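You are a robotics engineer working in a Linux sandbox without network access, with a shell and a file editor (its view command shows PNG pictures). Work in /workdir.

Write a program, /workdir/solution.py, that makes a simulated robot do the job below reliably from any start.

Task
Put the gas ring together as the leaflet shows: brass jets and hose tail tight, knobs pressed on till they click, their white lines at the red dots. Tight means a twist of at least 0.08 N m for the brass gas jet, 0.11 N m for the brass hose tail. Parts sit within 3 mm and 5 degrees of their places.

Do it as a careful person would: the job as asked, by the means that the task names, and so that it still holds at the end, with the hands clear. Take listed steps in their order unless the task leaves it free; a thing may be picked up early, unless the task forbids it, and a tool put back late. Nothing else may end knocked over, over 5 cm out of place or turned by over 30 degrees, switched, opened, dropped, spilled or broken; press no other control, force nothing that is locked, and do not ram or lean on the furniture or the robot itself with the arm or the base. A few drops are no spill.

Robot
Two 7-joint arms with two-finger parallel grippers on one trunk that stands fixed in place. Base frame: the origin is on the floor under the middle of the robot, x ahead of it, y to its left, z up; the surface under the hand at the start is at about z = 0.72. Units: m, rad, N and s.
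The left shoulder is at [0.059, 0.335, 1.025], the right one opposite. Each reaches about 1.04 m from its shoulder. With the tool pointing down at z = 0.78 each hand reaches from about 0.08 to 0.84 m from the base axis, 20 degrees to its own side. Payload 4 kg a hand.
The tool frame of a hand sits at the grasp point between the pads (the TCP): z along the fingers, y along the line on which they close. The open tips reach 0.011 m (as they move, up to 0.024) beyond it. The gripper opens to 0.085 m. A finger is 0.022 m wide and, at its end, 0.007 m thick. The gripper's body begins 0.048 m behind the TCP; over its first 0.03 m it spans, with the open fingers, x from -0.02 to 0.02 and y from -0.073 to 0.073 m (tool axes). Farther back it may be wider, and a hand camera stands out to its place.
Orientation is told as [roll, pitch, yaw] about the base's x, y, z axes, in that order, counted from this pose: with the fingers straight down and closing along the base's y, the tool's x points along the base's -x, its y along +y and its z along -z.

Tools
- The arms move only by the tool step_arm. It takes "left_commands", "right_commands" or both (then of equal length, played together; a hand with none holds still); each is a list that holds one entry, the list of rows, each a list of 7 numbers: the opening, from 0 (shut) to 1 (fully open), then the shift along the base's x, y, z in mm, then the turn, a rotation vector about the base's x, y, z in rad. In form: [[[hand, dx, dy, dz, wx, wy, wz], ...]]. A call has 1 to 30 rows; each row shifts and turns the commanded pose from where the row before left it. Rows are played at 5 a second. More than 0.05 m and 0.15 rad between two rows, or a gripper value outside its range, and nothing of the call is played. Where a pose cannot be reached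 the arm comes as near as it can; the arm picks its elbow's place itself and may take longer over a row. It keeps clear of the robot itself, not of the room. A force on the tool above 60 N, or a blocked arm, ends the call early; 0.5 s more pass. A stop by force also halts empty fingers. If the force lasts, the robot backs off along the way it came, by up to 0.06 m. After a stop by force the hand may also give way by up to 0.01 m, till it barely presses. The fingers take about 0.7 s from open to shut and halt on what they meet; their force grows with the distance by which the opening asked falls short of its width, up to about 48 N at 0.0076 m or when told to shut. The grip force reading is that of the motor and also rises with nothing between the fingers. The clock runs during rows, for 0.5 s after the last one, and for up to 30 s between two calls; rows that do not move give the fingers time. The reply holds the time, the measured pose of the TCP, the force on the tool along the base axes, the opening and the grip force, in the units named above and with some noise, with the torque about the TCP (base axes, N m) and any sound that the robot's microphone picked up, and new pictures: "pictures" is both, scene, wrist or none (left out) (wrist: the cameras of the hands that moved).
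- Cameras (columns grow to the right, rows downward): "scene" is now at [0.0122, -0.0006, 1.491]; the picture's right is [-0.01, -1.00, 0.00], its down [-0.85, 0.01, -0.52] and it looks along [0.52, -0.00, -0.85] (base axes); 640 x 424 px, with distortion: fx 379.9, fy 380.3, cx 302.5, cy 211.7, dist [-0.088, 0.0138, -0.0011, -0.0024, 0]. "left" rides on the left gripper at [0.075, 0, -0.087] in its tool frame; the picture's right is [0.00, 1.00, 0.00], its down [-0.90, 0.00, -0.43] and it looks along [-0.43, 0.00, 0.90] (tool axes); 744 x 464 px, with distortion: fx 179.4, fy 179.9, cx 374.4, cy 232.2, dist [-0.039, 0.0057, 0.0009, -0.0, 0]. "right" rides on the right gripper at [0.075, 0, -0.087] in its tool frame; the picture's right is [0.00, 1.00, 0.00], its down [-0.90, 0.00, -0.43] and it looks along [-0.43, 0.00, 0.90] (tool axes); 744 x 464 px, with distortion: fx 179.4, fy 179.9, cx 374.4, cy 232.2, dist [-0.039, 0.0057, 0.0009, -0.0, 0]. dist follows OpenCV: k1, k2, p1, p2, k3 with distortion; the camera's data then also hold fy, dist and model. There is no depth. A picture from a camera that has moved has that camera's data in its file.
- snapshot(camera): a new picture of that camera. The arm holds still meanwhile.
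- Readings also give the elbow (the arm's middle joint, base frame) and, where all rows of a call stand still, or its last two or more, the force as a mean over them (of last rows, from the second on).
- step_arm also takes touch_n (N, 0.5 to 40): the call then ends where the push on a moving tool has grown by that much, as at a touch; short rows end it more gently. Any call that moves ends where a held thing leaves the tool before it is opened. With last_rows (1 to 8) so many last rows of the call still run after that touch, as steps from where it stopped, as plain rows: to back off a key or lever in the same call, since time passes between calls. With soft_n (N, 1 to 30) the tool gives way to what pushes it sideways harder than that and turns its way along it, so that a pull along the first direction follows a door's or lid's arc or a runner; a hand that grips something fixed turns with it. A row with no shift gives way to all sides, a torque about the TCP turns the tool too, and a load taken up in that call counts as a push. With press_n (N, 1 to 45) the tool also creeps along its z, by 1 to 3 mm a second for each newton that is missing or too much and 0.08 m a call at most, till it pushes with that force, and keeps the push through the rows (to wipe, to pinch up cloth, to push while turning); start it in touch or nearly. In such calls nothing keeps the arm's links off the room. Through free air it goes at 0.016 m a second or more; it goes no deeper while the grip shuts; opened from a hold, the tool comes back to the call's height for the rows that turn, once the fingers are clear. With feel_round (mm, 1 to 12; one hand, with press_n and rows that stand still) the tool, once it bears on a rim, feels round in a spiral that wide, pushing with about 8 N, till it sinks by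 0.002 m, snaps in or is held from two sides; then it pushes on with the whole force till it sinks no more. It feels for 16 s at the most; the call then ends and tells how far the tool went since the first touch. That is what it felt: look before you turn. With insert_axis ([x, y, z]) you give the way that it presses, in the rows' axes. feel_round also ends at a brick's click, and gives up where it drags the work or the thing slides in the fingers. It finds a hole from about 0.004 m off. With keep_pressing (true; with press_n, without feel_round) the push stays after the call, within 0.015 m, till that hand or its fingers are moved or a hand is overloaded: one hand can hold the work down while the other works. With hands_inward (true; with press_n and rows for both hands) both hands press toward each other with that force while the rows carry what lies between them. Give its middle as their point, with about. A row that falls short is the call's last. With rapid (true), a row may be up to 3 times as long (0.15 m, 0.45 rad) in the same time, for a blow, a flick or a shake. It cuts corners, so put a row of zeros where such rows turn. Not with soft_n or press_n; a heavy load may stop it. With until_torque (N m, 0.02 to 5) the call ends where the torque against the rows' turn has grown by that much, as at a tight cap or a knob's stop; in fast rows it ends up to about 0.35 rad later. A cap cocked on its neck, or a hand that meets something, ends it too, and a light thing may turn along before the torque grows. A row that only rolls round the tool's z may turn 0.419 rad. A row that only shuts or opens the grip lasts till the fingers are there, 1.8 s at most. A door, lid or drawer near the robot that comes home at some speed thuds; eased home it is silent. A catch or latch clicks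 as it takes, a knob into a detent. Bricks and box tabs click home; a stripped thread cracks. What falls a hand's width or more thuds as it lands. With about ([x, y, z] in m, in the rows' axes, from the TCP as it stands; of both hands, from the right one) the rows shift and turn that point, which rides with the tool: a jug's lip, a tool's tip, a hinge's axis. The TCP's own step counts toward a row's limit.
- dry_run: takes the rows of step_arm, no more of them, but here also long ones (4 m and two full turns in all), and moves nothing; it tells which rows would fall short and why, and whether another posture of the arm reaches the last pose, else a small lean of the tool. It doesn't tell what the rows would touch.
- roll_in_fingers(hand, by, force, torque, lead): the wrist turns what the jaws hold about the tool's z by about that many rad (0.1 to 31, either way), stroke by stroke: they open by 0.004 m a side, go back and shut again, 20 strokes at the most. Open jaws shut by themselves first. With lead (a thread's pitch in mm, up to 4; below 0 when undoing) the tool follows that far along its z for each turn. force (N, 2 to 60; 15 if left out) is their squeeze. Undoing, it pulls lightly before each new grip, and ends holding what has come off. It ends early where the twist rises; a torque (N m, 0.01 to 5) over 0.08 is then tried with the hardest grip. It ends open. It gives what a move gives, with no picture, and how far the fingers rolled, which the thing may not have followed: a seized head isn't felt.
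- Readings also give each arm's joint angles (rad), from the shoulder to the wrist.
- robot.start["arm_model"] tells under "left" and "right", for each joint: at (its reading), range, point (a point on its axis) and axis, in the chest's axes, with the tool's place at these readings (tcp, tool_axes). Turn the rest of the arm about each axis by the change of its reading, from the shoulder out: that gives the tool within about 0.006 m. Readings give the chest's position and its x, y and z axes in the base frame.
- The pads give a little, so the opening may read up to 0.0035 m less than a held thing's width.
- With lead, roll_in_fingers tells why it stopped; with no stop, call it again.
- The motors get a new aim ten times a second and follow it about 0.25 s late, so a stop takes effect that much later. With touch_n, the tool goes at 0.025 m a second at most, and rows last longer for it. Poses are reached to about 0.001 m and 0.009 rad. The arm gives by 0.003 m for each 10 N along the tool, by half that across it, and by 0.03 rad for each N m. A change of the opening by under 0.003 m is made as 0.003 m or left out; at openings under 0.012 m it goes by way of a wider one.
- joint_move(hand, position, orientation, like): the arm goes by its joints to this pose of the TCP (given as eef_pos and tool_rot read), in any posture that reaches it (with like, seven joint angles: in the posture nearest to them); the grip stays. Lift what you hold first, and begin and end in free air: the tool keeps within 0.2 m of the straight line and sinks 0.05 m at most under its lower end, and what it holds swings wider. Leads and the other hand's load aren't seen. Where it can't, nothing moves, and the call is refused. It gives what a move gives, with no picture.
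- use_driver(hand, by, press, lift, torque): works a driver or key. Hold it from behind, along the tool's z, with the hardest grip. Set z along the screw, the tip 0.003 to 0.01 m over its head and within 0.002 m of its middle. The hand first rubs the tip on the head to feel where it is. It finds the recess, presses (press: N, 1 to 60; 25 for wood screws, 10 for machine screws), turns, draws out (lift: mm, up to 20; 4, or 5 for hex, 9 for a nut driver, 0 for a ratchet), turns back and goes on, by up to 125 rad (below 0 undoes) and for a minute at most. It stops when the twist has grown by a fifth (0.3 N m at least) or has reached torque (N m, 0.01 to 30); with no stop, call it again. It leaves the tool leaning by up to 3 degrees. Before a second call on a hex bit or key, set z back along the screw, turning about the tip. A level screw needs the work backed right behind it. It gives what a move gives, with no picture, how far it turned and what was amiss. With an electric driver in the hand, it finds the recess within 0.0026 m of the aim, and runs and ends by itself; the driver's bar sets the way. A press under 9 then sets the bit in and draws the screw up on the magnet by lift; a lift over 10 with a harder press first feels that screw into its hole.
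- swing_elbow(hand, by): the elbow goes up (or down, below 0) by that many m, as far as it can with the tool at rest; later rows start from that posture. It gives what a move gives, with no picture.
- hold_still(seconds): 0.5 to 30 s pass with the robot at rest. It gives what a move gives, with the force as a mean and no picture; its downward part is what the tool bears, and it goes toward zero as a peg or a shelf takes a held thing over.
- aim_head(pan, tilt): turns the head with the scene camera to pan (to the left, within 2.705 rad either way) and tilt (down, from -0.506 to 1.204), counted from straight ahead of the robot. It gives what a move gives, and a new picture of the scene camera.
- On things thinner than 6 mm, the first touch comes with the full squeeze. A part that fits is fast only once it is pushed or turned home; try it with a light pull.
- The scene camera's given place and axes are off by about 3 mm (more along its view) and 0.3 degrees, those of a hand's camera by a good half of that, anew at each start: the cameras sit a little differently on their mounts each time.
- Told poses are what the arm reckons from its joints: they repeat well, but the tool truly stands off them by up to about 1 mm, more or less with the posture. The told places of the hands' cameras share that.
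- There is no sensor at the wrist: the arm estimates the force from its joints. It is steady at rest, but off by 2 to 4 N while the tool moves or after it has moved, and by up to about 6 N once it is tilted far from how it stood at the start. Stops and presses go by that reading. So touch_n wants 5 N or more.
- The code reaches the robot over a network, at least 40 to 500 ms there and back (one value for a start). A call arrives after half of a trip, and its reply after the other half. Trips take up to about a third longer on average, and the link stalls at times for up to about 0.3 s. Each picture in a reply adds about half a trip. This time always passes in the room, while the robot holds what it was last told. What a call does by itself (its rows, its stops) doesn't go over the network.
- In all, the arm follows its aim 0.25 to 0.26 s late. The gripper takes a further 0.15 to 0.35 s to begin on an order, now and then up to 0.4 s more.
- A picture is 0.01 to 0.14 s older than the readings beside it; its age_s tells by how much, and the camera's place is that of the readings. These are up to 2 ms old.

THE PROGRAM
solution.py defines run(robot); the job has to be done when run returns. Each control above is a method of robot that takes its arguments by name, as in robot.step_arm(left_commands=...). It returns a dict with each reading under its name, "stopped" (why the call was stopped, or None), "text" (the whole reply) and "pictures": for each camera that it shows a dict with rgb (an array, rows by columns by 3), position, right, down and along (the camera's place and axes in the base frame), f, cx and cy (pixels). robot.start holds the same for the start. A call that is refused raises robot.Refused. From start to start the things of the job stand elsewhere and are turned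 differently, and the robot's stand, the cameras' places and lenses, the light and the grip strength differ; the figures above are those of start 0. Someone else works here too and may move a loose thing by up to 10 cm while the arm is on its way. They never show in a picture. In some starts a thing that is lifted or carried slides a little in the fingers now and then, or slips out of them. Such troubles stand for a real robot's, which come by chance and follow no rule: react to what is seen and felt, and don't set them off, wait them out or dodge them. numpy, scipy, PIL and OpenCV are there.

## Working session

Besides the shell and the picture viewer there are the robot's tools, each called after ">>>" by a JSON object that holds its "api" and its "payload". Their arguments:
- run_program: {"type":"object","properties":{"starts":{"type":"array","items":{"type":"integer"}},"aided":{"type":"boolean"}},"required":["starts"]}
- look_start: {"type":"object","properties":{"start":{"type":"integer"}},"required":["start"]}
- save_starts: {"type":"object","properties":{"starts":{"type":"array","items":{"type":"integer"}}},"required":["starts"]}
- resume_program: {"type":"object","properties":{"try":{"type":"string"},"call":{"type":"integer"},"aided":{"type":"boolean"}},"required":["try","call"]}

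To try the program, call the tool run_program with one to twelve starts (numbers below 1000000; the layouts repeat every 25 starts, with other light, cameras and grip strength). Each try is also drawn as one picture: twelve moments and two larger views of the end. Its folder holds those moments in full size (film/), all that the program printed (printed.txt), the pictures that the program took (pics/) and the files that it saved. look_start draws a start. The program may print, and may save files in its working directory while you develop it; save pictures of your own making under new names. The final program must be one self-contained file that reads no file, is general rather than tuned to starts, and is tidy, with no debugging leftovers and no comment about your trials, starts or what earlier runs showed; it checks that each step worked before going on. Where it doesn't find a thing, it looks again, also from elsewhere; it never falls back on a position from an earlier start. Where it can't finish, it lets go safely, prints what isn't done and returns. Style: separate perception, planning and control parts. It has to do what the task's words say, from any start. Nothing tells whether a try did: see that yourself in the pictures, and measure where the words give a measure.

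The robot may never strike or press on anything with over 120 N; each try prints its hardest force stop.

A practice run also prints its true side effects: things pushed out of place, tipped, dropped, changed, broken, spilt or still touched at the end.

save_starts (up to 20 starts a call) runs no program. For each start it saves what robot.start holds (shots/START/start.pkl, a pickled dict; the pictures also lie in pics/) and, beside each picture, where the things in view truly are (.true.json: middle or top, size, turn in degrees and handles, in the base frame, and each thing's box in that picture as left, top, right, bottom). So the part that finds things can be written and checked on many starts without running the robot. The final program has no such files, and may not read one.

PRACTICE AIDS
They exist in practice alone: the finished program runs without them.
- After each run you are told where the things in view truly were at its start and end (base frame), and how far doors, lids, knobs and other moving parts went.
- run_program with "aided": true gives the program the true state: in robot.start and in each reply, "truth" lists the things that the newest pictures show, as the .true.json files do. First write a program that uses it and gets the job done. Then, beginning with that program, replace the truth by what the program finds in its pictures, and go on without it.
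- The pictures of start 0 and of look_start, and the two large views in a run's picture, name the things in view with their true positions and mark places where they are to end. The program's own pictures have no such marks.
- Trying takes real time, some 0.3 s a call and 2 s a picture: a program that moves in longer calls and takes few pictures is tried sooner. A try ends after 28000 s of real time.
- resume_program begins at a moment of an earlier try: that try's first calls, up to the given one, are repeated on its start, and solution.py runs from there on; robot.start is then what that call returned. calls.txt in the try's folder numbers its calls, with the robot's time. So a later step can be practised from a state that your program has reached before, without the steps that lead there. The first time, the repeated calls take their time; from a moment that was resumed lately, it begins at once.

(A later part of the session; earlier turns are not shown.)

>>> {"api": "run_program", "payload": {"starts": [112,107,104,108,109,111], "aided": true}}

```text
start 112: the program ran to its end; ended at 1986 s after 761 calls; force stops 0; side effects: parrilla knob left on the floor; picture: runs/016_start112/film.png
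truly, at the start (base frame, m): burner drip ring middle [0.539, 0.495, 0.737], turned 177.0 degrees; burner throat middle [0.843, 0.41, 0.739], turned 12.0 degrees; large flame crown middle [0.675, -0.097, 0.736], turned -90.0 degrees; large burner cap middle [0.543, 0.393, 0.737], turned 89.0 degrees; round pan support middle [0.73, 0.569, 0.763], turned 162.0 degrees; burner drip ring middle [0.534, -0.252, 0.737], turned -17.0 degrees; burner throat middle [0.76, -0.092, 0.749], turned -90.0 degrees; small flame crown middle [0.685, 0.433, 0.736], turned -135.0 degrees; small burner cap middle [0.501, -0.082, 0.734], turned -158.0 degrees; round pan support middle [0.723, -0.219, 0.763], turned -90.0 degrees; brass gas jet middle [0.543, 0.203, 0.739], turned -90.0 degrees; gas ring knob middle [0.556, 0.274, 0.74], turned 16.0 degrees; brass gas jet middle [0.525, 0.127, 0.739], turned 56.0 degrees; gas ring knob middle [0.54, 0.003, 0.74], turned -65.0 degrees; brass hose tail middle [0.545, 0.164, 0.739], turned -75.0 degrees; table gas ring middle [0.693, 0.143, 0.761], turned -90.0 degrees
truly, at the end (base frame, m): 
] inspect False [453, 454, 455, 456, 451, 452] burner throat [829.4 399.5 739.4] tilt 0 yaw -1 score 1.00 TRUE err [-13.6 -10.5   0.4] tilt 0 yaw 12.0 z [0.72, 0.758]
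[611 1614] inspect False [465, 466, 467, 468, 463, 462] burner throat [842.8 412.8 733.7] tilt 89 yaw -10 score 1.00 TRUE err [-0.2  2.8 -5.3] tilt 0 yaw 12.0 z [0.72, 0.758]
[611 1614] GAVE UP Unfinished("the left burner throat can't be placed: it slipped or is caught")
[619 1634] EXC in travel Hindered('dropped')
[619 1634] deliver False off [ 0.3  0.3 48.1] o 0.0747
[619 1634] deliver False off [-42.9 138.5  94.1] o 0.0747
[626 1650] find_parts 0 of 1
[634 1671] inspect False [480, 478, 479, 481, 477, 474] burner throat [760.  -94.5 751.1] tilt 28 yaw 1 score 1.00 TRUE err [-0.  -2.5  2.1] tilt 0 yaw -90.0 z [0.73, 0.768]
[646 1701] inspect False [492, 491, 490, 489, 493, 488] burner throat [757.3 -94.6 751.6] tilt 92 yaw 4 score 1.00 TRUE err [-2.7 -2.6  2.6] tilt 0 yaw -90.0 z [0.73, 0.768]
[650 1711] find_parts 0 of 1
[658 1732] inspect False [504, 503, 502, 501, 505, 500] burner throat [757.7 -96.4 751.4] tilt 92 yaw 4 score 1.00 TRUE err [-2.3 -4.4  2.4] tilt 0 yaw -90.0 z [0.73, 0.768]
[662 1742] find_parts 0 of 1
[670 1762] inspect False [516, 515, 514, 513, 517, 512] burner throat [757.1 -95.3 752.9] tilt 91 yaw 3 score 1.00 TRUE err [-2.9 -3.3  3.9] tilt 0 yaw -90.0 z [0.73, 0.768]
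[674 1771] find_parts 0 of 1
[682 1792] inspect False [526, 528, 527, 525, 529, 524] burner throat [757.9 -89.3 750.4] tilt 87 yaw 1 score 1.00 TRUE err [-2.1  2.7  1.4] tilt 0 yaw -90.0 z [0.73, 0.768]
[694 1822] inspect False [540, 539, 538, 537, 541, 536] burner throat [757.2 -96.  752.5] tilt 91 yaw 6 score 1.00 TRUE err [-2.8 -4.   3.5] tilt 0 yaw -90.0 z [0.73, 0.768]
[694 1822] GAVE UP Unfinished("the right burner throat can't be placed: it slipped or is caught")
[716 1874] EXC in travel Hindered('dropped')
[716 1874] deliver False off [ 0.6  0.5 25.8] o 0.036
[716 1874] deliver False off [ -5.2 265.2  67.8] o 0.036
[723 1890] EXC in travel Hindered('the arm fell short')
[730 1909] EXC in travel Hindered('the arm fell short')
[737 1928] EXC in travel Hindered('the arm fell short')
[744 1945] EXC in travel Hindered('the arm fell short')
[751 1962] EXC in travel Hindered('the arm fell short')
[758 1980] EXC in travel Hindered('the arm fell short')
[761 1986] GAVE UP Unfinished("the right pan support can't be placed: the arm fell short")
The gas ring is put together.
[761 1986] end; cpu 176 rss 615

start 107: the program ran to its end; ended at 1503 s after 694 calls; force stops 0; side effects: none; picture: runs/016_start107/film.png
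truly, at the start (base frame, m): burner drip ring middle [0.558, 0.52, 0.737], turned 161.0 degrees; burner throat middle [0.76, 0.328, 0.749], turned -90.0 degrees; large flame crown middle [0.691, -0.204, 0.736], turned -103.0 degrees; large burner cap middle [0.539, 0.353, 0.737], turned -88.0 degrees; round pan support middle [0.764, 0.468, 0.763], turned -61.0 degrees; burner drip ring middle [0.549, -0.331, 0.737], turned 47.0 degrees; burner throat middle [0.848, -0.091, 0.739], turned 167.0 degrees; small flame crown middle [0.675, 0.333, 0.736], turned -90.0 degrees; small burner cap middle [0.516, -0.18, 0.737], turned -98.0 degrees; round pan support middle [0.725, -0.328, 0.763], turned 3.0 degrees; brass gas jet middle [0.543, 0.153, 0.739], turned -90.0 degrees; gas ring knob middle [0.534, 0.199, 0.74], turned -107.0 degrees; brass gas jet middle [0.533, 0.018, 0.739], turned 105.0 degrees; gas ring knob middle [0.534, -0.066, 0.74], turned 33.0 degrees; brass hose tail middle [0.506, 0.074, 0.734], turned -157.0 degrees; table gas ring middle [0.693, 0.093, 0.761], turned -90.0 degrees
truly, at the end (base frame, m): burner drip ring middle [0.717, 0.189, 0.779], turned 142.0 degrees; burner throat middle [0.718, 0.19, 0.795], turned 160.0 degrees; large flame crown middle [0.717, 0.189, 0.815], turned -27.0 degrees; large burner cap middle [0.627, 0.25, 0.779], turned -69.0 degrees; round pan support middle [0.717, 0.19, 0.805], turned 180.0 degrees; burner drip ring middle [0.717, -0.004, 0.779], turned 37.0 degrees; burner throat middle [0.717, -0.004, 0.795], turned -134.0 degrees; small flame crown middle [0.716, -0.005, 0.815], turned -72.0 degrees; small burner cap middle [0.716, -0.004, 0.822], turned -173.0 degrees; round pan support middle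 [0.717, -0.004, 0.805], turned 90.0 degrees; brass gas jet middle [0.717, 0.19, 0.798], turned -92.0 degrees; gas ring knob middle [0.618, 0.141, 0.785], turned -90.0 degrees; gas ring knob middle [0.618, 0.045, 0.786], turned -90.0 degrees; brass hose tail middle [0.821, 0.105, 0.729], turned 109.0 degrees
confirm view 182 None moved None
[361 801] GAVE UP Unfinished("the right knob can't be placed: it isn't where it was")
[369 817] EXC in travel Hindered('dropped')
[369 817] deliver False off [-70.2 150.1  52.1] o 0.0347
[369 817] deliver False off [  89.4 -181.    94.1] o 0.0347
[397 874] EXC in travel Hindered('dropped')
[397 874] deliver False off [-0.4  0.3 52.4] o 0.036
[397 874] deliver False off [167.4 326.4  94.4] o 0.036
[404 888] find_parts 0 of 1
[428 938] EXC in travel Hindered('dropped')
[428 938] deliver False off [ 0.   0.6 47.8] o 0.0762
[428 938] deliver False off [ -42.5 -137.6   93.8] o 0.0762
[484 1060] confirm view 236 None moved None
[511 1113] EXC in travel Hindered('dropped')
[511 1113] deliver False off [ 0.6 -0.5 26. ] o 0.0847
[511 1113] deliver False off [ 179.7 -163.7  111. ] o 0.0847
[522 1134] inspect False [248, 249, 247] large burner cap [646.2 235.5 779.2] tilt 0 yaw -1 score 0.44 TRUE err [ 0.2 -0.5  0.2] tilt 0 yaw -68.0 z [0.772, 0.787]
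[530 1151] inspect False [257, 255, 258, 256] large burner cap [646.3 235.3 779.2] tilt 0 yaw 0 score 0.41 TRUE err [ 0.3 -0.7  0.2] tilt 0 yaw -68.0 z [0.772, 0.787]
[538 1167] inspect False [265, 266, 263, 264] large burner cap [646.1 235.4 779.2] tilt 0 yaw -4 score 0.41 TRUE err [ 0.1 -0.6  0.2] tilt 0 yaw -68.0 z [0.772, 0.787]
[546 1183] inspect False [273, 271, 274, 272] large burner cap [646.2 235.1 779.2] tilt 0 yaw -0 score 0.41 TRUE err [ 0.2 -0.9  0.2] tilt 0 yaw -68.0 z [0.772, 0.787]
[554 1199] inspect False [281, 279, 282, 280] large burner cap [646.1 235.5 779.2] tilt 0 yaw -1 score 0.41 TRUE err [ 0.1 -0.5  0.2] tilt 0 yaw -68.0 z [0.772, 0.787]
[562 1215] inspect False [289, 287, 290, 288] large burner cap [646.2 235.6 779.2] tilt 0 yaw -0 score 0.43 TRUE err [ 0.2 -0.4  0.2] tilt 0 yaw -68.0 z [0.772, 0.787]
[562 1215] GAVE UP Unfinished("the left large burner cap can't be placed: it slipped or is caught")
[591 1285] deliver False off [-3.6 -1.  14.9] o 0.0061
[607 1315] EXC in travel Hindered('dropped')
[607 1315] deliver False off [13.8 78.7 69.8] o 0.036
[607 1315] deliver False off [ -31.7 -199.3  111.8] o 0.036
[631 1382] deliver False off [ 1.4  1.4 12. ] o 0.0061
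[632 1384] deliver False off [ -12.5 -133.4   32.7] o 0.0061
[642 1401] find_parts 0 of 1
[654 1427] EXC in travel Hindered('dropped')
[654 1427] deliver False off [ 0.2  0.2 38.6] o 0.036
[654 1427] deliver False off [-2.4 16.2 35. ] o 0.036
The gas ring is put together.
[694 1503] end; cpu 118 rss 523

start 104: the program ran to its end; ended at 1635 s after 630 calls; force stops 0; side effects: none; picture: runs/016_start104/film.png
truly, at the start (base frame, m): burner drip ring middle [0.532, 0.345, 0.737], turned -168.0 degrees; burner throat middle [0.822, 0.176, 0.739], turned 1.0 degrees; large flame crown middle [0.675, -0.297, 0.736], turned -90.0 degrees; large burner cap middle [0.565, 0.219, 0.737], turned -179.0 degrees; round pan support middle [0.751, 0.335, 0.763], turned -8.0 degrees; burner drip ring middle [0.516, -0.456, 0.737], turned -153.0 degrees; burner throat middle [0.835, -0.298, 0.739], turned -22.0 degrees; small flame crown middle [0.675, 0.183, 0.736], turned -90.0 degrees; small burner cap middle [0.5, -0.324, 0.733], turned -131.0 degrees; round pan support middle [0.709, -0.502, 0.763], turned 55.0 degrees; brass gas jet middle [0.543, 0.003, 0.739], turned -90.0 degrees; gas ring knob middle [0.5, 0.03, 0.736], turned 94.0 degrees; brass gas jet middle [0.524, -0.147, 0.739], turned 59.0 degrees; gas ring knob middle [0.547, -0.238, 0.74], turned 105.0 degrees; brass hose tail middle [0.561, -0.046, 0.739], turned -84.0 degrees; table gas ring middle [0.693, -0.057, 0.761], turned -90.0 degrees
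truly, at the end (base frame, m): burner drip ring middle [0.717, 0.041, 0.779], turned 69.0 degrees; burner throat middle [0.717, 0.041, 0.795], turned -71.0 degrees; large flame crown middle [0.716, 0.041, 0.815], turned -120.0 degrees; large burner cap middle [0.716, 0.041, 0.822], turned 157.0 degrees; round pan support middle [0.716, 0.041, 0.805], turned -89.0 degrees; burner drip ring middle [0.717, -0.154, 0.779], turned -150.0 degrees; burner throat middle [0.717, -0.153, 0.795], turned 56.0 degrees; small flame crown middle [0.718, -0.153, 0.815], turned -68.0 degrees; small burner cap middle [0.718, -0.154, 0.822], turned 109.0 degrees; round pan support middle [0.718, -0.154, 0.805], turned 180.0 degrees; gas ring knob middle [0.618, -0.009, 0.785], turned -90.0 degrees; gas ring knob middle [0.618, -0.106, 0.785], turned -89.0 degrees; brass hose tail middle [0.773, -0.057, 0.798], turned -145.0 degrees
truly, parts that move: fridge door turns from 0 (shut) to 120 (open) degrees: 0 at the start, 0 to 0 on the way, 0 at the end
off [-170.4  272.4   68.4] o 0.0359
[248 659] deliver False off [ 12.1 -32.1 110.4] o 0.0359
[275 731] EXC in travel Hindered('dropped')
[275 731] deliver False off [-138.3 -210.9   51.8] o 0.0359
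[275 731] deliver False off [60.7 90.9 93.8] o 0.0359
[289 765] EXC in travel Hindered('dropped')
[289 765] deliver False off [-168.2 -263.5   52.3] o 0.0348
[289 765] deliver False off [19.1 29.  94.3] o 0.0348
[317 837] EXC in travel Hindered('dropped')
[317 837] deliver False off [41.9 53.3 47.4] o 0.0751
[317 837] deliver False off [-64.8 -80.7 103.4] o 0.0751
[349 918] EXC in travel Hindered('dropped')
[349 918] deliver False off [-1.2 -0.8 47.7] o 0.0744
[349 918] deliver False off [ -35.6 -161.6   93.7] o 0.0744
[367 966] STOP stopped in row 7 (left hand): the held thing left the tool; the commanded pose is now the measured one
[367 966] deliver False off [ 1.5  4.3 46.9] o 0.0335
[367 966] deliver False off [ 0.9 -0.3 27.4] o 0.0335
[369 969] STOP stopped in row 2 (left hand): the held thing left the tool; the commanded pose is now the measured one
[400 1055] EXC in travel Hindered('dropped')
[400 1055] deliver False off [-0.5 -0.4 47.4] o 0.0751
[400 1055] deliver False off [-118.9  142.4  103.4] o 0.0751
[407 1070] find_parts 0 of 1
[446 1168] HEARD thud
[446 1168] EXC in travel Hindered('dropped')
[446 1168] deliver False off [-32.2 261.1  32.1] o 0.0757
[446 1168] deliver False off [  9.  -74.3 111.1] o 0.0757
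[471 1237] confirm view 204 None moved None
[485 1274] HEARD thud
[485 1274] EXC in travel Hindered('dropped')
[485 1274] deliver False off [-34.5 121.9  25.5] o 0.0853
[485 1274] deliver False off [ 24.8 -91.6 110.5] o 0.0853
[526 1375] confirm view 228 None moved None
[538 1404] inspect False [229, 232, 230, 231] small burner cap [619.4 -58.1 780.2] tilt 0 yaw -1 score 0.47 TRUE err [-0.6 -0.1  1.2] tilt 0 yaw 135.0 z [0.772, 0.787]
[583 1515] EXC in travel Hindered('dropped')
[583 1515] deliver False off [ -0.2 -75.6  76.2] o 0.0359
[583 1515] deliver False off [  6.8 268.1 118.3] o 0.0359
[601 1561] STOP stopped in row 4 (right hand): the held thing left the tool; the commanded pose is now the measured one
[601 1561] EXC in travel Hindered('stopped in row 4 (right hand): the held thing left the tool; the commanded pose is now the measured one')
[601 1561] deliver False off [  -1.1 -132.6   65. ] o 0.0
[601 1561] deliver False off [ 3.7  6.9 83.9] o 0.0
[608 1579] find_parts 0 of 1
The gas ring is put together.
[630 1634] end; cpu 77 rss 570

start 108: the program ran to its end; ended at 2052 s after 872 calls; force stops 0; side effects: none; picture: runs/016_start108/film.png
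truly, at the start (base frame, m): burner drip ring middle [0.543, 0.463, 0.737], turned -17.0 degrees; burner throat middle [0.784, 0.3, 0.749], turned -106.0 degrees; large flame crown middle [0.56, -0.294, 0.736], turned 91.0 degrees; large burner cap middle [0.54, 0.274, 0.737], turned 157.0 degrees; round pan support middle [0.782, 0.444, 0.761], turned 65.0 degrees; burner drip ring middle [0.515, -0.404, 0.735], turned -17.0 degrees; burner throat middle [0.821, -0.195, 0.739], turned 79.0 degrees; small flame crown middle [0.669, 0.295, 0.736], turned 135.0 degrees; small burner cap middle [0.503, -0.207, 0.735], turned -134.0 degrees; round pan support middle [0.714, -0.361, 0.763], turned -94.0 degrees; brass gas jet middle [0.533, 0.088, 0.739], turned -59.0 degrees; gas ring knob middle [0.555, 0.171, 0.74], turned 62.0 degrees; brass gas jet middle [0.555, -0.033, 0.739], turned -88.0 degrees; gas ring knob middle [0.526, -0.107, 0.74], turned -109.0 degrees; brass hose tail middle [0.555, 0.028, 0.739], turned -146.0 degrees; table gas ring middle [0.693, 0.043, 0.761], turned -90.0 degrees
truly, at the end (base frame, m): burner drip ring middle [0.717, 0.139, 0.779], turned -36.0 degrees; burner throat middle [0.717, 0.139, 0.795], turned -154.0 degrees; large flame crown middle [0.56, -0.294, 0.736], turned 91.0 degrees; large burner cap middle [0.54, 0.274, 0.737], turned 157.0 degrees; round pan support middle [0.719, 0.14, 0.805], turned 1.0 degrees; burner drip ring middle [0.717, -0.053, 0.779], turned -17.0 degrees; burner throat middle [0.717, -0.055, 0.795], turned 120.0 degrees; small flame crown middle [0.717, -0.054, 0.815], turned -46.0 degrees; small burner cap middle [0.652, 0.071, 0.779], turned -54.0 degrees; round pan support middle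 [0.717, -0.054, 0.805], turned 0.0 degrees; brass gas jet middle [0.717, 0.14, 0.798], turned -39.0 degrees; gas ring knob middle [0.618, 0.091, 0.785], turned -91.0 degrees; brass gas jet middle [0.621, 0.043, 0.781], turned 61.0 degrees; gas ring knob middle [0.618, -0.006, 0.785], turned -93.0 degrees; brass hose tail middle [0.773, 0.043, 0.798], turned 169.0 degrees
truly, parts that move: fridge door turns from 0 (shut) to 120 (open) degrees: 0 at the start, 0 to 0 on the way, 0 at the end
 2 (left hand): it sank and bears again, or is held from two sides; the commanded pose is now th
[538 1269] deliver False off [-0.6  1.2  3.2] o 0.0444
[539 1271] deliver False off [-3.   6.  18.8] o 0.0444
[547 1287] find_parts 0 of 1
[555 1306] inspect False [252, 249, 250, 251, 247, 245] burner throat [717.6 144.3 818.7] tilt 180 yaw 17 score 1.00 TRUE err [ 0.6  2.3 21.7] tilt 9 yaw -153.0 z [0.774, 0.821]
[559 1315] find_parts 0 of 1
[567 1334] inspect False [264, 261, 262, 263, 259, 257] burner throat [717.6 144.2 819.8] tilt 180 yaw 24 score 1.00 TRUE err [ 0.6  2.2 22.8] tilt 9 yaw -153.0 z [0.774, 0.821]
[571 1342] find_parts 0 of 1
[579 1362] inspect False [276, 273, 274, 275, 269, 271] burner throat [717.4 144.3 819.2] tilt 180 yaw 180 score 1.00 TRUE err [ 0.4  2.3 22.2] tilt 9 yaw -153.0 z [0.774, 0.821]
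[579 1362] GAVE UP Unfinished("the left burner throat can't be placed: it slipped or is caught")
[597 1402] confirm view 284 None moved None
[611 1433] EXC in travel Hindered('dropped')
[611 1433] deliver False off [-24.5 176.8  50.3] o 0.0759
[611 1433] deliver False off [  23.7 -176.2  129.3] o 0.0759
[629 1474] HEARD thud
[629 1474] EXC in travel Hindered('dropped')
[629 1474] deliver False off [-36.7 224.6  57.9] o 0.0765
[629 1474] deliver False off [  3.7 -23.8  86.1] o 0.0765
[675 1585] EXC in travel Hindered('dropped')
[675 1585] deliver False off [-18.9  48.6  26.7] o 0.0744
[675 1585] deliver False off [ 17.9 -47.6  69.7] o 0.0744
[745 1739] GAVE UP Unfinished("the right small burner cap can't be placed: no arm can take it as it lies")
[749 1753] EXC in take Hindered('the fingers met something on their way in')
[768 1803] EXC in travel Hindered('dropped')
[768 1803] deliver False off [ 40.4 166.8  84.4] o 0.036
[768 1803] deliver False off [ -21.8 -135.6  128.7] o 0.036
[787 1859] deliver False off [ 2.3 -0.   4.8] o 0.006
[788 1861] deliver False off [ -33.3 -237.8   52. ] o 0.006
[796 1877] find_parts 0 of 1
[813 1922] STOP stopped in row 2 (left hand): it sank and bears again, or is held from two sides; the commanded pose is now th
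[823 1942] EXC in travel Hindered('dropped')
[823 1942] deliver False off [  0.3 -76.8  69. ] o 0.036
[823 1942] deliver False off [  2.7 230.3 111. ] o 0.036
[841 1984] EXC in travel Hindered('dropped')
[841 1984] deliver False off [  8.1 -79.6  64.6] o 0.036
[841 1984] deliver False off [14.9 55.5 82.9] o 0.036
[848 1998] find_parts 0 of 1
The gas ring is put together.
[872 2052] end; cpu 113 rss 542

start 109: the program ran to its end; ended at 1759 s after 822 calls; force stops 0; side effects: parrilla grate left was dropped, not set down; parrilla throat left was dropped, not set down; parrilla cap right was dropped, not set down; picture: runs/016_start109/film.png
truly, at the start (base frame, m): burner drip ring middle [0.568, 0.418, 0.737], turned -90.0 degrees; burner throat middle [0.83, 0.331, 0.739], turned 82.0 degrees; large flame crown middle [0.675, -0.197, 0.736], turned -90.0 degrees; large burner cap middle [0.537, 0.271, 0.737], turned 134.0 degrees; round pan support middle [0.716, 0.463, 0.763], turned 11.0 degrees; burner drip ring middle [0.528, -0.407, 0.736], turned 109.0 degrees; burner throat middle [0.76, -0.192, 0.749], turned -90.0 degrees; small flame crown middle [0.656, 0.305, 0.736], turned -51.0 degrees; small burner cap middle [0.524, -0.229, 0.737], turned -88.0 degrees; round pan support middle [0.71, -0.369, 0.763], turned 140.0 degrees; brass gas jet middle [0.543, 0.103, 0.739], turned -90.0 degrees; gas ring knob middle [0.54, 0.183, 0.74], turned -115.0 degrees; brass gas jet middle [0.552, 0.023, 0.739], turned -144.0 degrees; gas ring knob middle [0.553, -0.16, 0.74], turned -45.0 degrees; brass hose tail middle [0.556, 0.062, 0.739], turned -175.0 degrees; table gas ring middle [0.693, 0.043, 0.761], turned -90.0 degrees
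truly, at the end (base frame, m): burner drip ring middle [0.718, 0.139, 0.779], turned 118.0 degrees; burner throat middle [0.718, 0.14, 0.795], turned -119.0 degrees; large flame crown middle [0.717, 0.14, 0.815], turned -119.0 degrees; large burner cap middle [0.717, 0.14, 0.822], turned 118.0 degrees; round pan support middle [0.717, 0.141, 0.805], turned 0.0 degrees; burner drip ring middle [0.717, -0.053, 0.779], turned -52.0 degrees; burner throat middle [0.717, -0.054, 0.795], turned 1.0 degrees; small flame crown middle [0.718, -0.054, 0.815], turned 65.0 degrees; small burner cap middle [0.719, -0.055, 0.822], turned -133.0 degrees; round pan support middle [0.718, -0.054, 0.805], turned -180.0 degrees; gas ring knob middle [0.618, 0.092, 0.785], turned -90.0 degrees; gas ring knob middle [0.618, -0.005, 0.785], turned -87.0 degrees; brass hose tail middle [0.622, 0.042, 0.781], turned -66.0 degrees
truly, parts that move: fridge door turns from 0 (shut) to 120 (open) degrees: 0 at the start, 0 to 0 on the way, 0 at the end
.4 104.1] o 0.0752
[512 1115] EXC in travel Hindered('dropped')
[512 1115] deliver False off [ 6.3 15.2 51.9] o 0.0749
[512 1115] deliver False off [ -41.3 -151.1   79.2] o 0.0749
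[545 1187] EXC in travel Hindered('dropped')
[545 1187] deliver False off [ 17.5 -54.6  47.6] o 0.0745
[545 1187] deliver False off [-25.6  83.9  93.6] o 0.0745
[563 1225] EXC in travel Hindered('dropped')
[563 1225] deliver False off [ 13.8 -45.   54.4] o 0.0756
[563 1225] deliver False off [-18.1  78.1  82.6] o 0.0756
[570 1238] find_parts 0 of 1
[594 1293] HEARD thud
[594 1293] EXC in travel Hindered('dropped')
[594 1293] deliver False off [ -31.  -262.6   26.4] o 0.0851
[594 1293] deliver False off [ 10.1  75.4 105.4] o 0.0851
[623 1356] EXC in travel Hindered('dropped')
[623 1356] deliver False off [-30.4 178.9  32.1] o 0.076
[623 1356] deliver False off [  30.7 -179.8  111.1] o 0.076
[642 1395] EXC in travel Hindered('dropped')
[642 1395] deliver False off [-19.4  99.5  39.8] o 0.076
[642 1395] deliver False off [  29.2 -130.7   67.4] o 0.076
[673 1458] EXC in travel Hindered('dropped')
[673 1458] deliver False off [-25.9  18.9  25.1] o 0.0851
[673 1458] deliver False off [ 154.8 -111.8  110.1] o 0.0851
[691 1496] EXC in travel Hindered('dropped')
[691 1496] deliver False off [ 0.2 -0.1 27.1] o 0.0851
[691 1496] deliver False off [ 54.9 -48.2  66.3] o 0.0851
[720 1555] HEARD thud
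[720 1555] STOP stopped in row 6 (right hand): the held thing left the tool; the commanded pose is now the measured one
[720 1555] EXC in travel Hindered('stopped in row 6 (right hand): the held thing left the tool; the commanded pose is now the measured one')
[720 1555] deliver False off [-159.5 -142.6   26.8] o 0.008
[720 1555] deliver False off [ 33.7  32.6 111.8] o 0.008
[734 1585] EXC in travel Hindered('dropped')
[734 1585] deliver False off [-0.1  0.2 26.2] o 0.0741
[734 1585] deliver False off [180.8 160.1 111.2] o 0.0741
[741 1598] find_parts 0 of 1
[755 1626] EXC in travel Hindered('dropped')
[755 1626] deliver False off [  0.1 178.3  78.7] o 0.0361
[755 1626] deliver False off [   0.6 -144.3  120.7] o 0.0361
[769 1655] EXC in travel Hindered('dropped')
[769 1655] deliver False off [-2.6 71.3 77.9] o 0.0361
[769 1655] deliver False off [   5.9 -179.8  119.9] o 0.0361
[797 1713] EXC in travel Hindered('dropped')
[797 1713] deliver False off [  -1.2 -157.3   77.1] o 0.0361
[797 1713] deliver False off [  5.4 158.5 119.1] o 0.0361
The gas ring is put together.
[822 1759] end; cpu 96 rss 492

start 111: the program ran to its end; ended at 1485 s after 633 calls; force stops 0; side effects: none; picture: runs/016_start111/film.png
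truly, at the start (base frame, m): burner drip ring middle [0.543, 0.397, 0.737], turned -167.0 degrees; burner throat middle [0.76, 0.278, 0.749], turned -90.0 degrees; large flame crown middle [0.675, -0.197, 0.736], turned -90.0 degrees; large burner cap middle [0.538, 0.296, 0.737], turned -89.0 degrees; round pan support middle [0.723, 0.405, 0.763], turned -90.0 degrees; burner drip ring middle [0.527, -0.321, 0.737], turned -103.0 degrees; burner throat middle [0.819, -0.192, 0.739], turned 56.0 degrees; small flame crown middle [0.675, 0.283, 0.736], turned -90.0 degrees; small burner cap middle [0.59, -0.201, 0.737], turned 15.0 degrees; round pan support middle [0.723, -0.319, 0.763], turned -90.0 degrees; brass gas jet middle [0.557, 0.083, 0.739], turned 8.0 degrees; gas ring knob middle [0.54, 0.183, 0.74], turned -115.0 degrees; brass gas jet middle [0.518, -0.079, 0.739], turned 65.0 degrees; gas ring knob middle [0.524, -0.186, 0.74], turned -98.0 degrees; brass hose tail middle [0.549, -0.029, 0.739], turned 49.0 degrees; table gas ring middle [0.693, 0.043, 0.761], turned -90.0 degrees
truly, at the end (base frame, m): burner drip ring middle [0.717, 0.14, 0.779], turned -16.0 degrees; burner throat middle [0.718, 0.14, 0.795], turned -29.0 degrees; large flame crown middle [0.718, 0.14, 0.815], turned 29.0 degrees; large burner cap middle [0.717, 0.14, 0.822], turned -104.0 degrees; round pan support middle [0.718, 0.14, 0.805], turned 180.0 degrees; burner drip ring middle [0.718, -0.054, 0.779], turned 80.0 degrees; burner throat middle [0.717, -0.053, 0.795], turned 168.0 degrees; small flame crown middle [0.717, -0.052, 0.815], turned -44.0 degrees; small burner cap middle [0.717, -0.051, 0.822], turned -14.0 degrees; round pan support middle [0.717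, -0.055, 0.805], turned -90.0 degrees; gas ring knob middle [0.581, 0.116, 0.747], turned -90.0 degrees; gas ring knob middle [0.618, -0.005, 0.785], turned -92.0 degrees; brass hose tail middle [0.773, 0.043, 0.798], turned 178.0 degrees
truly, parts that move: fridge door turns from 0 (shut) to 120 (open) degrees: 0 at the start, 0 to 0 on the way, 0 at the end
ommanded pose is now the measured one
[282 668] EXC in travel Hindered('stopped in row 6 (left hand): the held thing left the tool; the commanded pose is now the measured one')
[282 668] deliver False off [-112.1  250.4   61.6] o 0.0
[282 668] deliver False off [  1.5 -20.5 103.6] o 0.0
[312 738] EXC in travel Hindered('dropped')
[312 738] deliver False off [-146.9 -207.5   52.1] o 0.0348
[312 738] deliver False off [42.6 59.2 94.1] o 0.0348
[326 768] EXC in travel Hindered('dropped')
[326 768] deliver False off [-42.8 -59.4  52.8] o 0.0348
[326 768] deliver False off [146.6 209.5  94.8] o 0.0348
[333 782] find_parts 0 of 1
[358 843] EXC in travel Hindered('dropped')
[358 843] deliver False off [ 8.6 27.7 48.1] o 0.0756
[358 843] deliver False off [ -34.4 -110.4   94.1] o 0.0756
[378 890] EXC in travel Hindered('dropped')
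[378 890] deliver False off [ 5.7 13.4 50. ] o 0.0752
[378 890] deliver False off [-21.5 -76.3  78. ] o 0.0752
[413 982] EXC in travel Hindered('dropped')
[413 982] deliver False off [  81.4 -110.    47.9] o 0.0756
[413 982] deliver False off [-20.6  27.6 103.9] o 0.0756
[432 1028] STOP stopped in row 5 (right hand): the held thing left the tool; the commanded pose is now the measured one
[432 1028] EXC in travel Hindered('stopped in row 5 (right hand): the held thing left the tool; the commanded pose is now the measured one')
[432 1028] deliver False off [ 249.9 -215.2   97.1] o 0.0036
[432 1028] deliver False off [-17.3   9.  106.9] o 0.0036
[439 1046] find_parts 0 of 1
[461 1099] EXC in travel Hindered('dropped')
[461 1099] deliver False off [-109.6   59.    67. ] o 0.0752
[461 1099] deliver False off [ 42.8 -23.9  96. ] o 0.0752
[549 1299] EXC in travel Hindered('dropped')
[549 1299] deliver False off [ 17.3 177.5  78.9] o 0.0359
[549 1299] deliver False off [ 10.9 -87.8 120.9] o 0.0359
[577 1360] HEARD thud
[577 1360] EXC in travel Hindered('dropped')
[577 1360] deliver False off [   4.4 -189.2   78.2] o 0.0359
[577 1360] deliver False off [ -1.5  75.3 120.2] o 0.0359
[591 1390] EXC in travel Hindered('dropped')
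[591 1390] deliver False off [  1.1 -32.5  77.9] o 0.0359
[591 1390] deliver False off [ -0.2 197.7 119.9] o 0.0359
[598 1404] find_parts 0 of 1
[606 1426] inspect False [289, 290, 286, 293, 291, 292] pan support [ 731.  -148.5  854.5] tilt 180 yaw 53 score 1.00 TRUE err [-17.    2.5  63.5] tilt 26 yaw -104.0 z [0.718, 0.864] spinerr 22
[610 1434] find_parts 0 of 1
The gas ring is put together.
[633 1485] end; cpu 96 rss 546
```

```bash
cd /workdir; for r in runs/016*; do echo $r; grep -h 'LANDED\|GAVE UP' $r/log.txt | sed -E 's/ +/ /g; s/LANDED //; s/burner //; s/ moved.*\] / /; s/\[([0-9]+) [0-9]+\]/\1/; s/\.//g' | awk '{k=$0; sub(/^[0-9]+ /,"",k); if (k!=p) printf "%s | ", $0; p=k}' ; echo; done
```

```text
runs/016_start104
75 hose tail [738 -58 790] tilt 0 FOUND | 122 gas jet [ 530 -159 739] tilt 0 FOUND | 136 gas jet [ 678 -157 781] tilt 0 FOUND | 167 knob [618 -8 786] tilt 0 FOUND | 207 knob [ 597 -142 782] tilt 0 FOUND | 230 knob [ 618 -106 786] tilt 0 FOUND | 255 drip ring [545 311 737] tilt 0 FOUND | 282 drip ring [ 529 -446 737] tilt 0 FOUND | 296 drip ring [ 529 -447 737] tilt 0 FOUND | 324 throat [746 241 750] tilt 80 FOUND | 356 throat [716 65 802] tilt 70 FOUND | 374 throat [720 65 802] tilt 71 FOUND | 407 throat [ 717 -155 795] tilt 0 MISSED | 453 small flame crown [680 179 736] tilt 0 FOUND | 478 large cap [656 255 737] tilt 0 FOUND | 492 large cap [659 207 737] tilt 0 FOUND | 534 small cap [620 -58 779] tilt 0 FOUND | 590 pan support [ 712 -304 784] tilt 19 FOUND | 608 pan support [ 708 -293 786] tilt 20 MISSED | 
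runs/016_start107
80 hose tail [821 105 729] tilt 106 FOUND | 130 GAVE UP Unfinished("the hose tail can't be placed: no arm can take it as it lies") | 142 gas jet [555 153 739] tilt 0 FOUND | 172 gas jet [626 -3 781] tilt 0 FOUND | 203 knob [542 201 740] tilt 0 FOUND | 217 knob [550 196 740] tilt 0 FOUND | 275 knob [618 45 786] tilt 0 MISSED | 296 knob [610 37 790] tilt 39 FOUND | 315 knob [618 44 786] tilt 0 MISSED | 345 knob [618 45 786] tilt 0 FOUND | 361 GAVE UP Unfinished("the right knob can't be placed: it isn't where it was") | 376 drip ring [620 391 737] tilt 0 FOUND | 404 drip ring [688 -59 785] tilt 8 MISSED | 435 throat [724 221 802] tilt 23 FOUND | 491 small flame crown [675 333 736] tilt 0 FOUND | 518 large cap [646 236 779] tilt 0 FOUND | 562 GAVE UP Unfinished("the left large cap can't be placed: it slipped or is caught") | 614 pan support [730 337 785] tilt 19 FOUND | 642 pan support [720 172 809] tilt 4 MISSED | 661 pan support [727 187 809] tilt 3 FOUND | 
runs/016_start108
78 hose tail [671 44 790] tilt 0 FOUND | 92 hose tail [773 43 798] tilt 0 FOUND | 108 gas jet [532 88 739] tilt 0 FOUND | 138 gas jet [617 -43 781] tilt 0 FOUND | 152 gas jet [670 -44 782] tilt 143 FOUND | 203 gas jet [708 -27 781] tilt 90 FOUND | 234 GAVE UP Unfinished("the right gas jet can't be placed: it isn't where it was") | 245 knob [555 171 740] tilt 0 MISSED | 263 knob [563 159 740] tilt 0 FOUND | 277 knob [537 145 740] tilt 0 FOUND | 315 knob [539 -52 740] tilt 180 FOUND | 347 knob [641 27 782] tilt 180 FOUND | 405 drip ring [638 285 746] tilt 13 MISSED | 423 drip ring [682 238 765] tilt 50 MISSED | 458 drip ring [ 537 -369 737] tilt 0 FOUND | 473 drip ring [718 -55 779] tilt 0 MISSED | 492 throat [790 300 749] tilt 0 FOUND | 506 throat [722 167 798] tilt 4 FOUND | 547 throat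 [717 142 797] tilt 9 MISSED | 579 GAVE UP Unfinished("the left throat can't be placed: it slipped or is caught") | 604 small flame crown [669 299 736] tilt 0 FOUND | 618 small flame crown [676 196 786] tilt 22 FOUND | 636 small flame crown [671 188 786] tilt 22 FOUND | 682 small cap [654 79 779] tilt 180 FOUND | 745 GAVE UP Unfinished("the right small cap can't be placed: no arm can take it as it lies") | 757 pan support [782 444 761] tilt 6 FOUND | 775 pan support [750 375 763] tilt 0 FOUND | 796 pan support [718 141 810] tilt 4 MISSED | 830 pan support [ 710 -200 785] tilt 19 FOUND | 848 pan support [ 744 -177 789] tilt 24 MISSED | 
runs/016_start109
59 hose tail [621 43 781] tilt 106 FOUND | 103 hose tail [621 40 781] tilt 106 FOUND | 133 GAVE UP Unfinished("the hose tail can't be placed: it slipped or is caught") | 148 gas jet [548 101 739] tilt 0 FOUND | 162 gas jet [672 126 782] tilt 143 FOUND | 192 gas jet [715 106 781] tilt 90 FOUND | 239 gas jet [691 -45 781] tilt 180 FOUND | 257 gas jet [673 -34 781] tilt 90 FOUND | 318 knob [564 159 740] tilt 0 FOUND | 354 knob [618 -5 786] tilt 0 FOUND | 378 drip ring [565 409 737] tilt 0 FOUND | 392 drip ring [584 368 737] tilt 0 FOUND | 406 drip ring [581 371 737] tilt 0 FOUND | 420 drip ring [599 326 744] tilt 9 MISSED | 454 drip ring [ 634 -196 746] tilt 13 MISSED | 486 throat [842 314 741] tilt 80 FOUND | 519 throat [727 166 802] tilt 14 FOUND | 552 throat [ 748 -196 751] tilt 80 FOUND | 570 throat [ 706 -164 755] tilt 56 MISSED | 601 large flame crown [ 681 -169 736] tilt 0 FOUND | 630 small flame crown [667 178 787] tilt 24 FOUND | 649 small flame crown [698 62 781] tilt 8 FOUND | 680 large cap [661 189 783] tilt 13 FOUND | 698 large cap [652 191 779] tilt 0 FOUND | 727 small cap [ 536 -213 737] tilt 0 FOUND | 741 small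 cap [719 -55 822] tilt 0 MISSED | 762 pan support [708 392 763] tilt 0 FOUND | 776 pan support [709 303 763] tilt 0 FOUND | 804 pan support [ 711 -264 763] tilt 0 FOUND | 
runs/016_start111
80 hose tail [720 42 790] tilt 0 FOUND | 94 hose tail [737 43 790] tilt 0 FOUND | 153 knob [554 178 740] tilt 0 FOUND | 167 knob [581 116 746] tilt 90 FOUND | 223 GAVE UP Unfinished("the left knob can't be placed: it slipped or is caught") | 238 knob [603 -32 782] tilt 0 FOUND | 275 drip ring [603 410 737] tilt 0 FOUND | 289 drip ring [607 367 737] tilt 0 FOUND | 319 drip ring [ 527 -323 737] tilt 0 FOUND | 333 drip ring [ 644 -167 766] tilt 26 MISSED | 365 throat [744 249 751] tilt 80 FOUND | 385 throat [726 175 802] tilt 33 MISSED | 420 throat [ 853 -172 741] tilt 80 FOUND | 439 throat [ 945 -278 741] tilt 80 MISSED | 468 throat [564 -12 751] tilt 80 FOUND | 556 pan support [723 359 763] tilt 0 FOUND | 584 pan support [ 718 -284 763] tilt 0 FOUND | 598 pan support [ 734 -150 801] tilt 39 MISSED | 610 pan support [ 760 -146 791] tilt 26 MISSED | 
runs/016_start112
76 hose tail [730 144 790] tilt 0 FOUND | 106 gas jet [582 207 739] tilt 0 FOUND | 156 GAVE UP Unfinished("the left gas jet can't be placed: no arm can take it as it lies") | 168 gas jet [544 119 739] tilt 0 FOUND | 182 gas jet [564 115 739] tilt 0 FOUND | 211 knob [556 274 740] tilt 0 MISSED | 279 GAVE UP Unfinished("the left knob can't be placed: it slipped or is caught") | 294 knob [556 274 740] tilt 0 MISSED | 362 GAVE UP Unfinished("the right knob can't be placed: it slipped or is caught") | 377 drip ring [539 495 737] tilt 0 MISSED | 445 GAVE UP Unfinished("the left drip ring can't be placed: it slipped or is caught") | 460 drip ring [539 495 737] tilt 0 MISSED | 528 GAVE UP Unfinished("the right drip ring can't be placed: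 it slipped or is caught") | 543 throat [843 410 739] tilt 0 MISSED | 611 GAVE UP Unfinished("the left throat can't be placed: it slipped or is caught") | 626 throat [760 -92 749] tilt 0 MISSED | 694 GAVE UP Unfinished("the right throat can't be placed: it slipped or is caught") | 761 GAVE UP Unfinished("the right pan support can't be placed: the arm fell short") | 
```

```bash
cd /workdir && hl(){ grep -v '^\[[0-9]* [0-9]*\]     ' runs/$1/log.txt | awk -F'[][ ]' -v a=$2 -v b=$3 '$2>=a && $2<=b' | grep -v 'dots True\|EXC in carry\|EXC in travel Hindered(.dropped' | sed -E 's/ +/ /g; s/array//g' | cut -c1-${4:-170}; }; declare -f hl > dev/hl.sh; hl 016_start112 98 216
```

```text
[98 291] DROP gas jet row 3 at [648.1 225.5 813. ]
[98 291] deliver False off [-69.4 -15. 23.6] o 0.0484
[98 291] deliver False off [104.3 22.1 82.6] o 0.0484
[106 308] find_parts 1 of 1
[106 308] gas jet [581.9 207.5 741.1] tilt 81 yaw 5 score 0.50 TRUE err [-0.1 0.5 2.1] tilt 0 yaw 
[106 308] LANDED gas jet [582. 207. 739.] tilt 0 moved [-66. -18.5 -83. ] FOUND
[108 314] inspect True [57, 58] gas jet [582.8 208.7 741.2] tilt 119 yaw -160 score 0.49 TRUE err [0.8 1.7 2.2] tilt 0 yaw -103.0 z [0.73, 0.748]
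[108 314] plan gas jet None
[115 333] find_parts 1 of 1
[115 333] gas jet [583.1 207.5 740.3] tilt 17 yaw 3 score 0.45 TRUE err [1.1 0.5 1.3] tilt 0 yaw -10
[115 333] LANDED gas jet [582. 207. 739.] tilt 0 moved [-0.8 -1.7 -2.2] FOUND
[117 339] inspect True [63, 64] gas jet [582.3 208. 739.9] tilt 1 yaw -1 score 0.58 TRUE err [0.3 1. 0.9] tilt 0 yaw -103.0 z [0.73, 0.748]
[117 339] plan gas jet None
[124 358] find_parts 1 of 1
[124 358] gas jet [583.2 207.7 740.7] tilt 18 yaw 8 score 0.47 TRUE err [1.2 0.7 1.7] tilt 0 yaw -10
[124 358] LANDED gas jet [582. 207. 739.] tilt 0 moved [-0.3 -1. -0.9] FOUND
[126 364] inspect True [69, 70] gas jet [582.3 208.2 739.4] tilt 0 yaw 15 score 0.62 TRUE err [0.3 1.2 0.4] tilt 0 yaw -103.0 z [0.73, 0.748]
[126 364] plan gas jet None
[133 383] find_parts 1 of 1
[133 383] gas jet [583.3 207.5 741. ] tilt 20 yaw 8 score 0.45 TRUE err [1.3 0.5 2. ] tilt 0 yaw -10
[133 383] LANDED gas jet [582. 207. 739.] tilt 0 moved [-0.3 -1.2 -0.4] FOUND
[135 389] inspect True [75, 76] gas jet [582. 207.8 740.5] tilt 1 yaw 26 score 0.61 TRUE err [0. 0.8 1.5] tilt 0 yaw -103.0 z [0.73, 0.748]
[135 389] plan gas jet None
[142 406] find_parts 1 of 1
[142 406] gas jet [583.2 207.5 740. ] tilt 16 yaw 6 score 0.46 TRUE err [1.2 0.5 1. ] tilt 0 yaw -10
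[142 406] LANDED gas jet [582. 207. 739.] tilt 0 moved [-0. -0.8 -1.5] FOUND
[144 412] inspect True [81, 82] gas jet [582. 208. 740.2] tilt 1 yaw -7 score 0.61 TRUE err [0. 1. 1.2] tilt 0 yaw -103.0 z [0.73, 0.748]
[144 412] plan gas jet None
[151 432] find_parts 1 of 1
[151 432] gas jet [583.2 207.5 740.2] tilt 18 yaw 3 score 0.49 TRUE err [1.2 0.5 1.2] tilt 0 yaw -10
[151 432] LANDED gas jet [582. 207. 739.] tilt 0 moved [-0. -1. -1.2] FOUND
[153 437] inspect True [87, 88] gas jet [582.3 208.3 739.4] tilt 0 yaw 8 score 0.61 TRUE err [0.3 1.3 0.4] tilt 0 yaw -103.0 z [0.73, 0.748]
[153 437] plan gas jet None
[156 446] EXC in fit_part Unfinished("the left gas jet can't be placed: no arm can take it as it lies")
[156 446] GAVE UP Unfinished("the left gas jet can't be placed: no arm can take it as it lies")
[156 446] ===== right gas jet
[156 446] plan gas jet ('left', 10, 10, 'seat')
[157 450] confirm view 89 gas jet [525.7 127.5 739.4] tilt 0 yaw -3 score 0.65 TRUE err [0.7 0.5 0.4] tilt 0 yaw 56.0 z [0.73, 0.748] moved [0.1 0.1 0. ]
[161 458] DROP gas jet row 1 at [545.1 119.1 814. ]
[161 458] deliver False off [-172.7 72.6 24.6] o 0.0484
[161 458] deliver False off [19.4 -8.4 83.6] o 0.0484
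[168 474] find_parts 1 of 1
[168 474] gas jet [544.4 119.3 739.4] tilt 0 yaw 0 score 0.75 TRUE err [0.4 0.3 0.4] tilt 0 yaw 67.0
[168 474] LANDED gas jet [544. 119. 739.] tilt 0 moved [ -1.1 0. -84. ] FOUND
[170 479] inspect True [94, 95] gas jet [544.4 119.3 739.4] tilt 0 yaw -1 score 0.73 TRUE err [0.4 0.3 0.4] tilt 0 yaw 67.0 z [0.73, 0.748]
[170 479] plan gas jet ('left', 10, 10, 'seat')
[171 484] confirm view 96 gas jet [544.4 119. 739.4] tilt 0 yaw -4 score 0.65 TRUE err [ 0.4 -0. 0.4] tilt 0 yaw 67.0 z [0.73, 0.748] moved [ 0. -0.3 0. ]
[175 493] DROP gas jet row 3 at [600.7 94.8 813.6]
[175 493] deliver False off [-117.1 48.3 24.2] o 0.0493
[175 493] deliver False off [ 56.3 -24.2 83.2] o 0.0493
[182 509] find_parts 1 of 1
[182 509] gas jet [564.9 115.1 739.4] tilt 0 yaw 4 score 0.64 TRUE err [0.9 0.1 0.4] tilt 0 yaw 51.0
[182 509] LANDED gas jet [564. 115. 739.] tilt 0 moved [-36.9 20.2 -83.6] FOUND
[184 515] inspect True [101, 102] gas jet [564.7 115.5 739.4] tilt 0 yaw 3 score 0.68 TRUE err [0.7 0.5 0.4] tilt 0 yaw 51.0 z [0.73, 0.748]
[184 515] plan gas jet ('left', 10, 10, 'seat')
[185 519] confirm view 103 gas jet [564.5 115.2 739.4] tilt 0 yaw 13 score 0.56 TRUE err [0.5 0.2 0.4] tilt 0 yaw 51.0 z [0.73, 0.748] moved [-0.3 -0.3 0. ]
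[193 535] deliver True off [-0.1 -0.2 0.4] o 0.0189
[195 538] sits_on right gas jet True [0. 0. 3.]
[197 542] inspect True [104, 105] gas jet [717.7 46.5 798.4] tilt 0 yaw -29 score 0.66 TRUE err [0.7 0.5 0.4] tilt 0 yaw 7.0 z [0.789, 0.807]
[197 542] sits_on right gas jet True [-0.1 0.1 3. ]
[199 547] measure_stove (([-0.1, -0.1, 0. ]), np.float64(0.01))
[199 547] ===== left knob
[199 547] plan knob ('left', 0, 0, 'seat')
[200 550] confirm view 108 knob [556.4 274.3 740.4] tilt 0 yaw -164 score 0.45 TRUE err [0.4 0.3 0.4] tilt 0 yaw 16.0 z [0.73, 0.75] spinerr 0 moved [-0.1 -0. 0. ]
[204 561] HEARD thud
[204 561] DROP knob row 13 at [618.8 191. 804.2]
[204 561] deliver False off [ 0.3 -0.9 27.8] o 0.0632
[204 561] deliver False off [ 62.4 -83.3 73.8] o 0.0632
[205 562] HEARD thud
[211 577] find_parts 1 of 1
[211 577] knob [463.5 82.5 737.3] tilt 69 yaw 5 score 0.44 TRUE err [-76.5 79.5 -2.7] tilt 0 yaw 
[211 577] LANDED knob [556. 274. 740.] tilt 0 moved [-62.8 83.1 -74.2] MISSED
[215 589] oracle knob [569.7 270.7 747.7] tilt 81 yaw 102 score 0.15 TRUE err [13.7 -3.3 7.7] tilt 0 yaw 16.0 z [0.73, 0.75] spinerr -94
```

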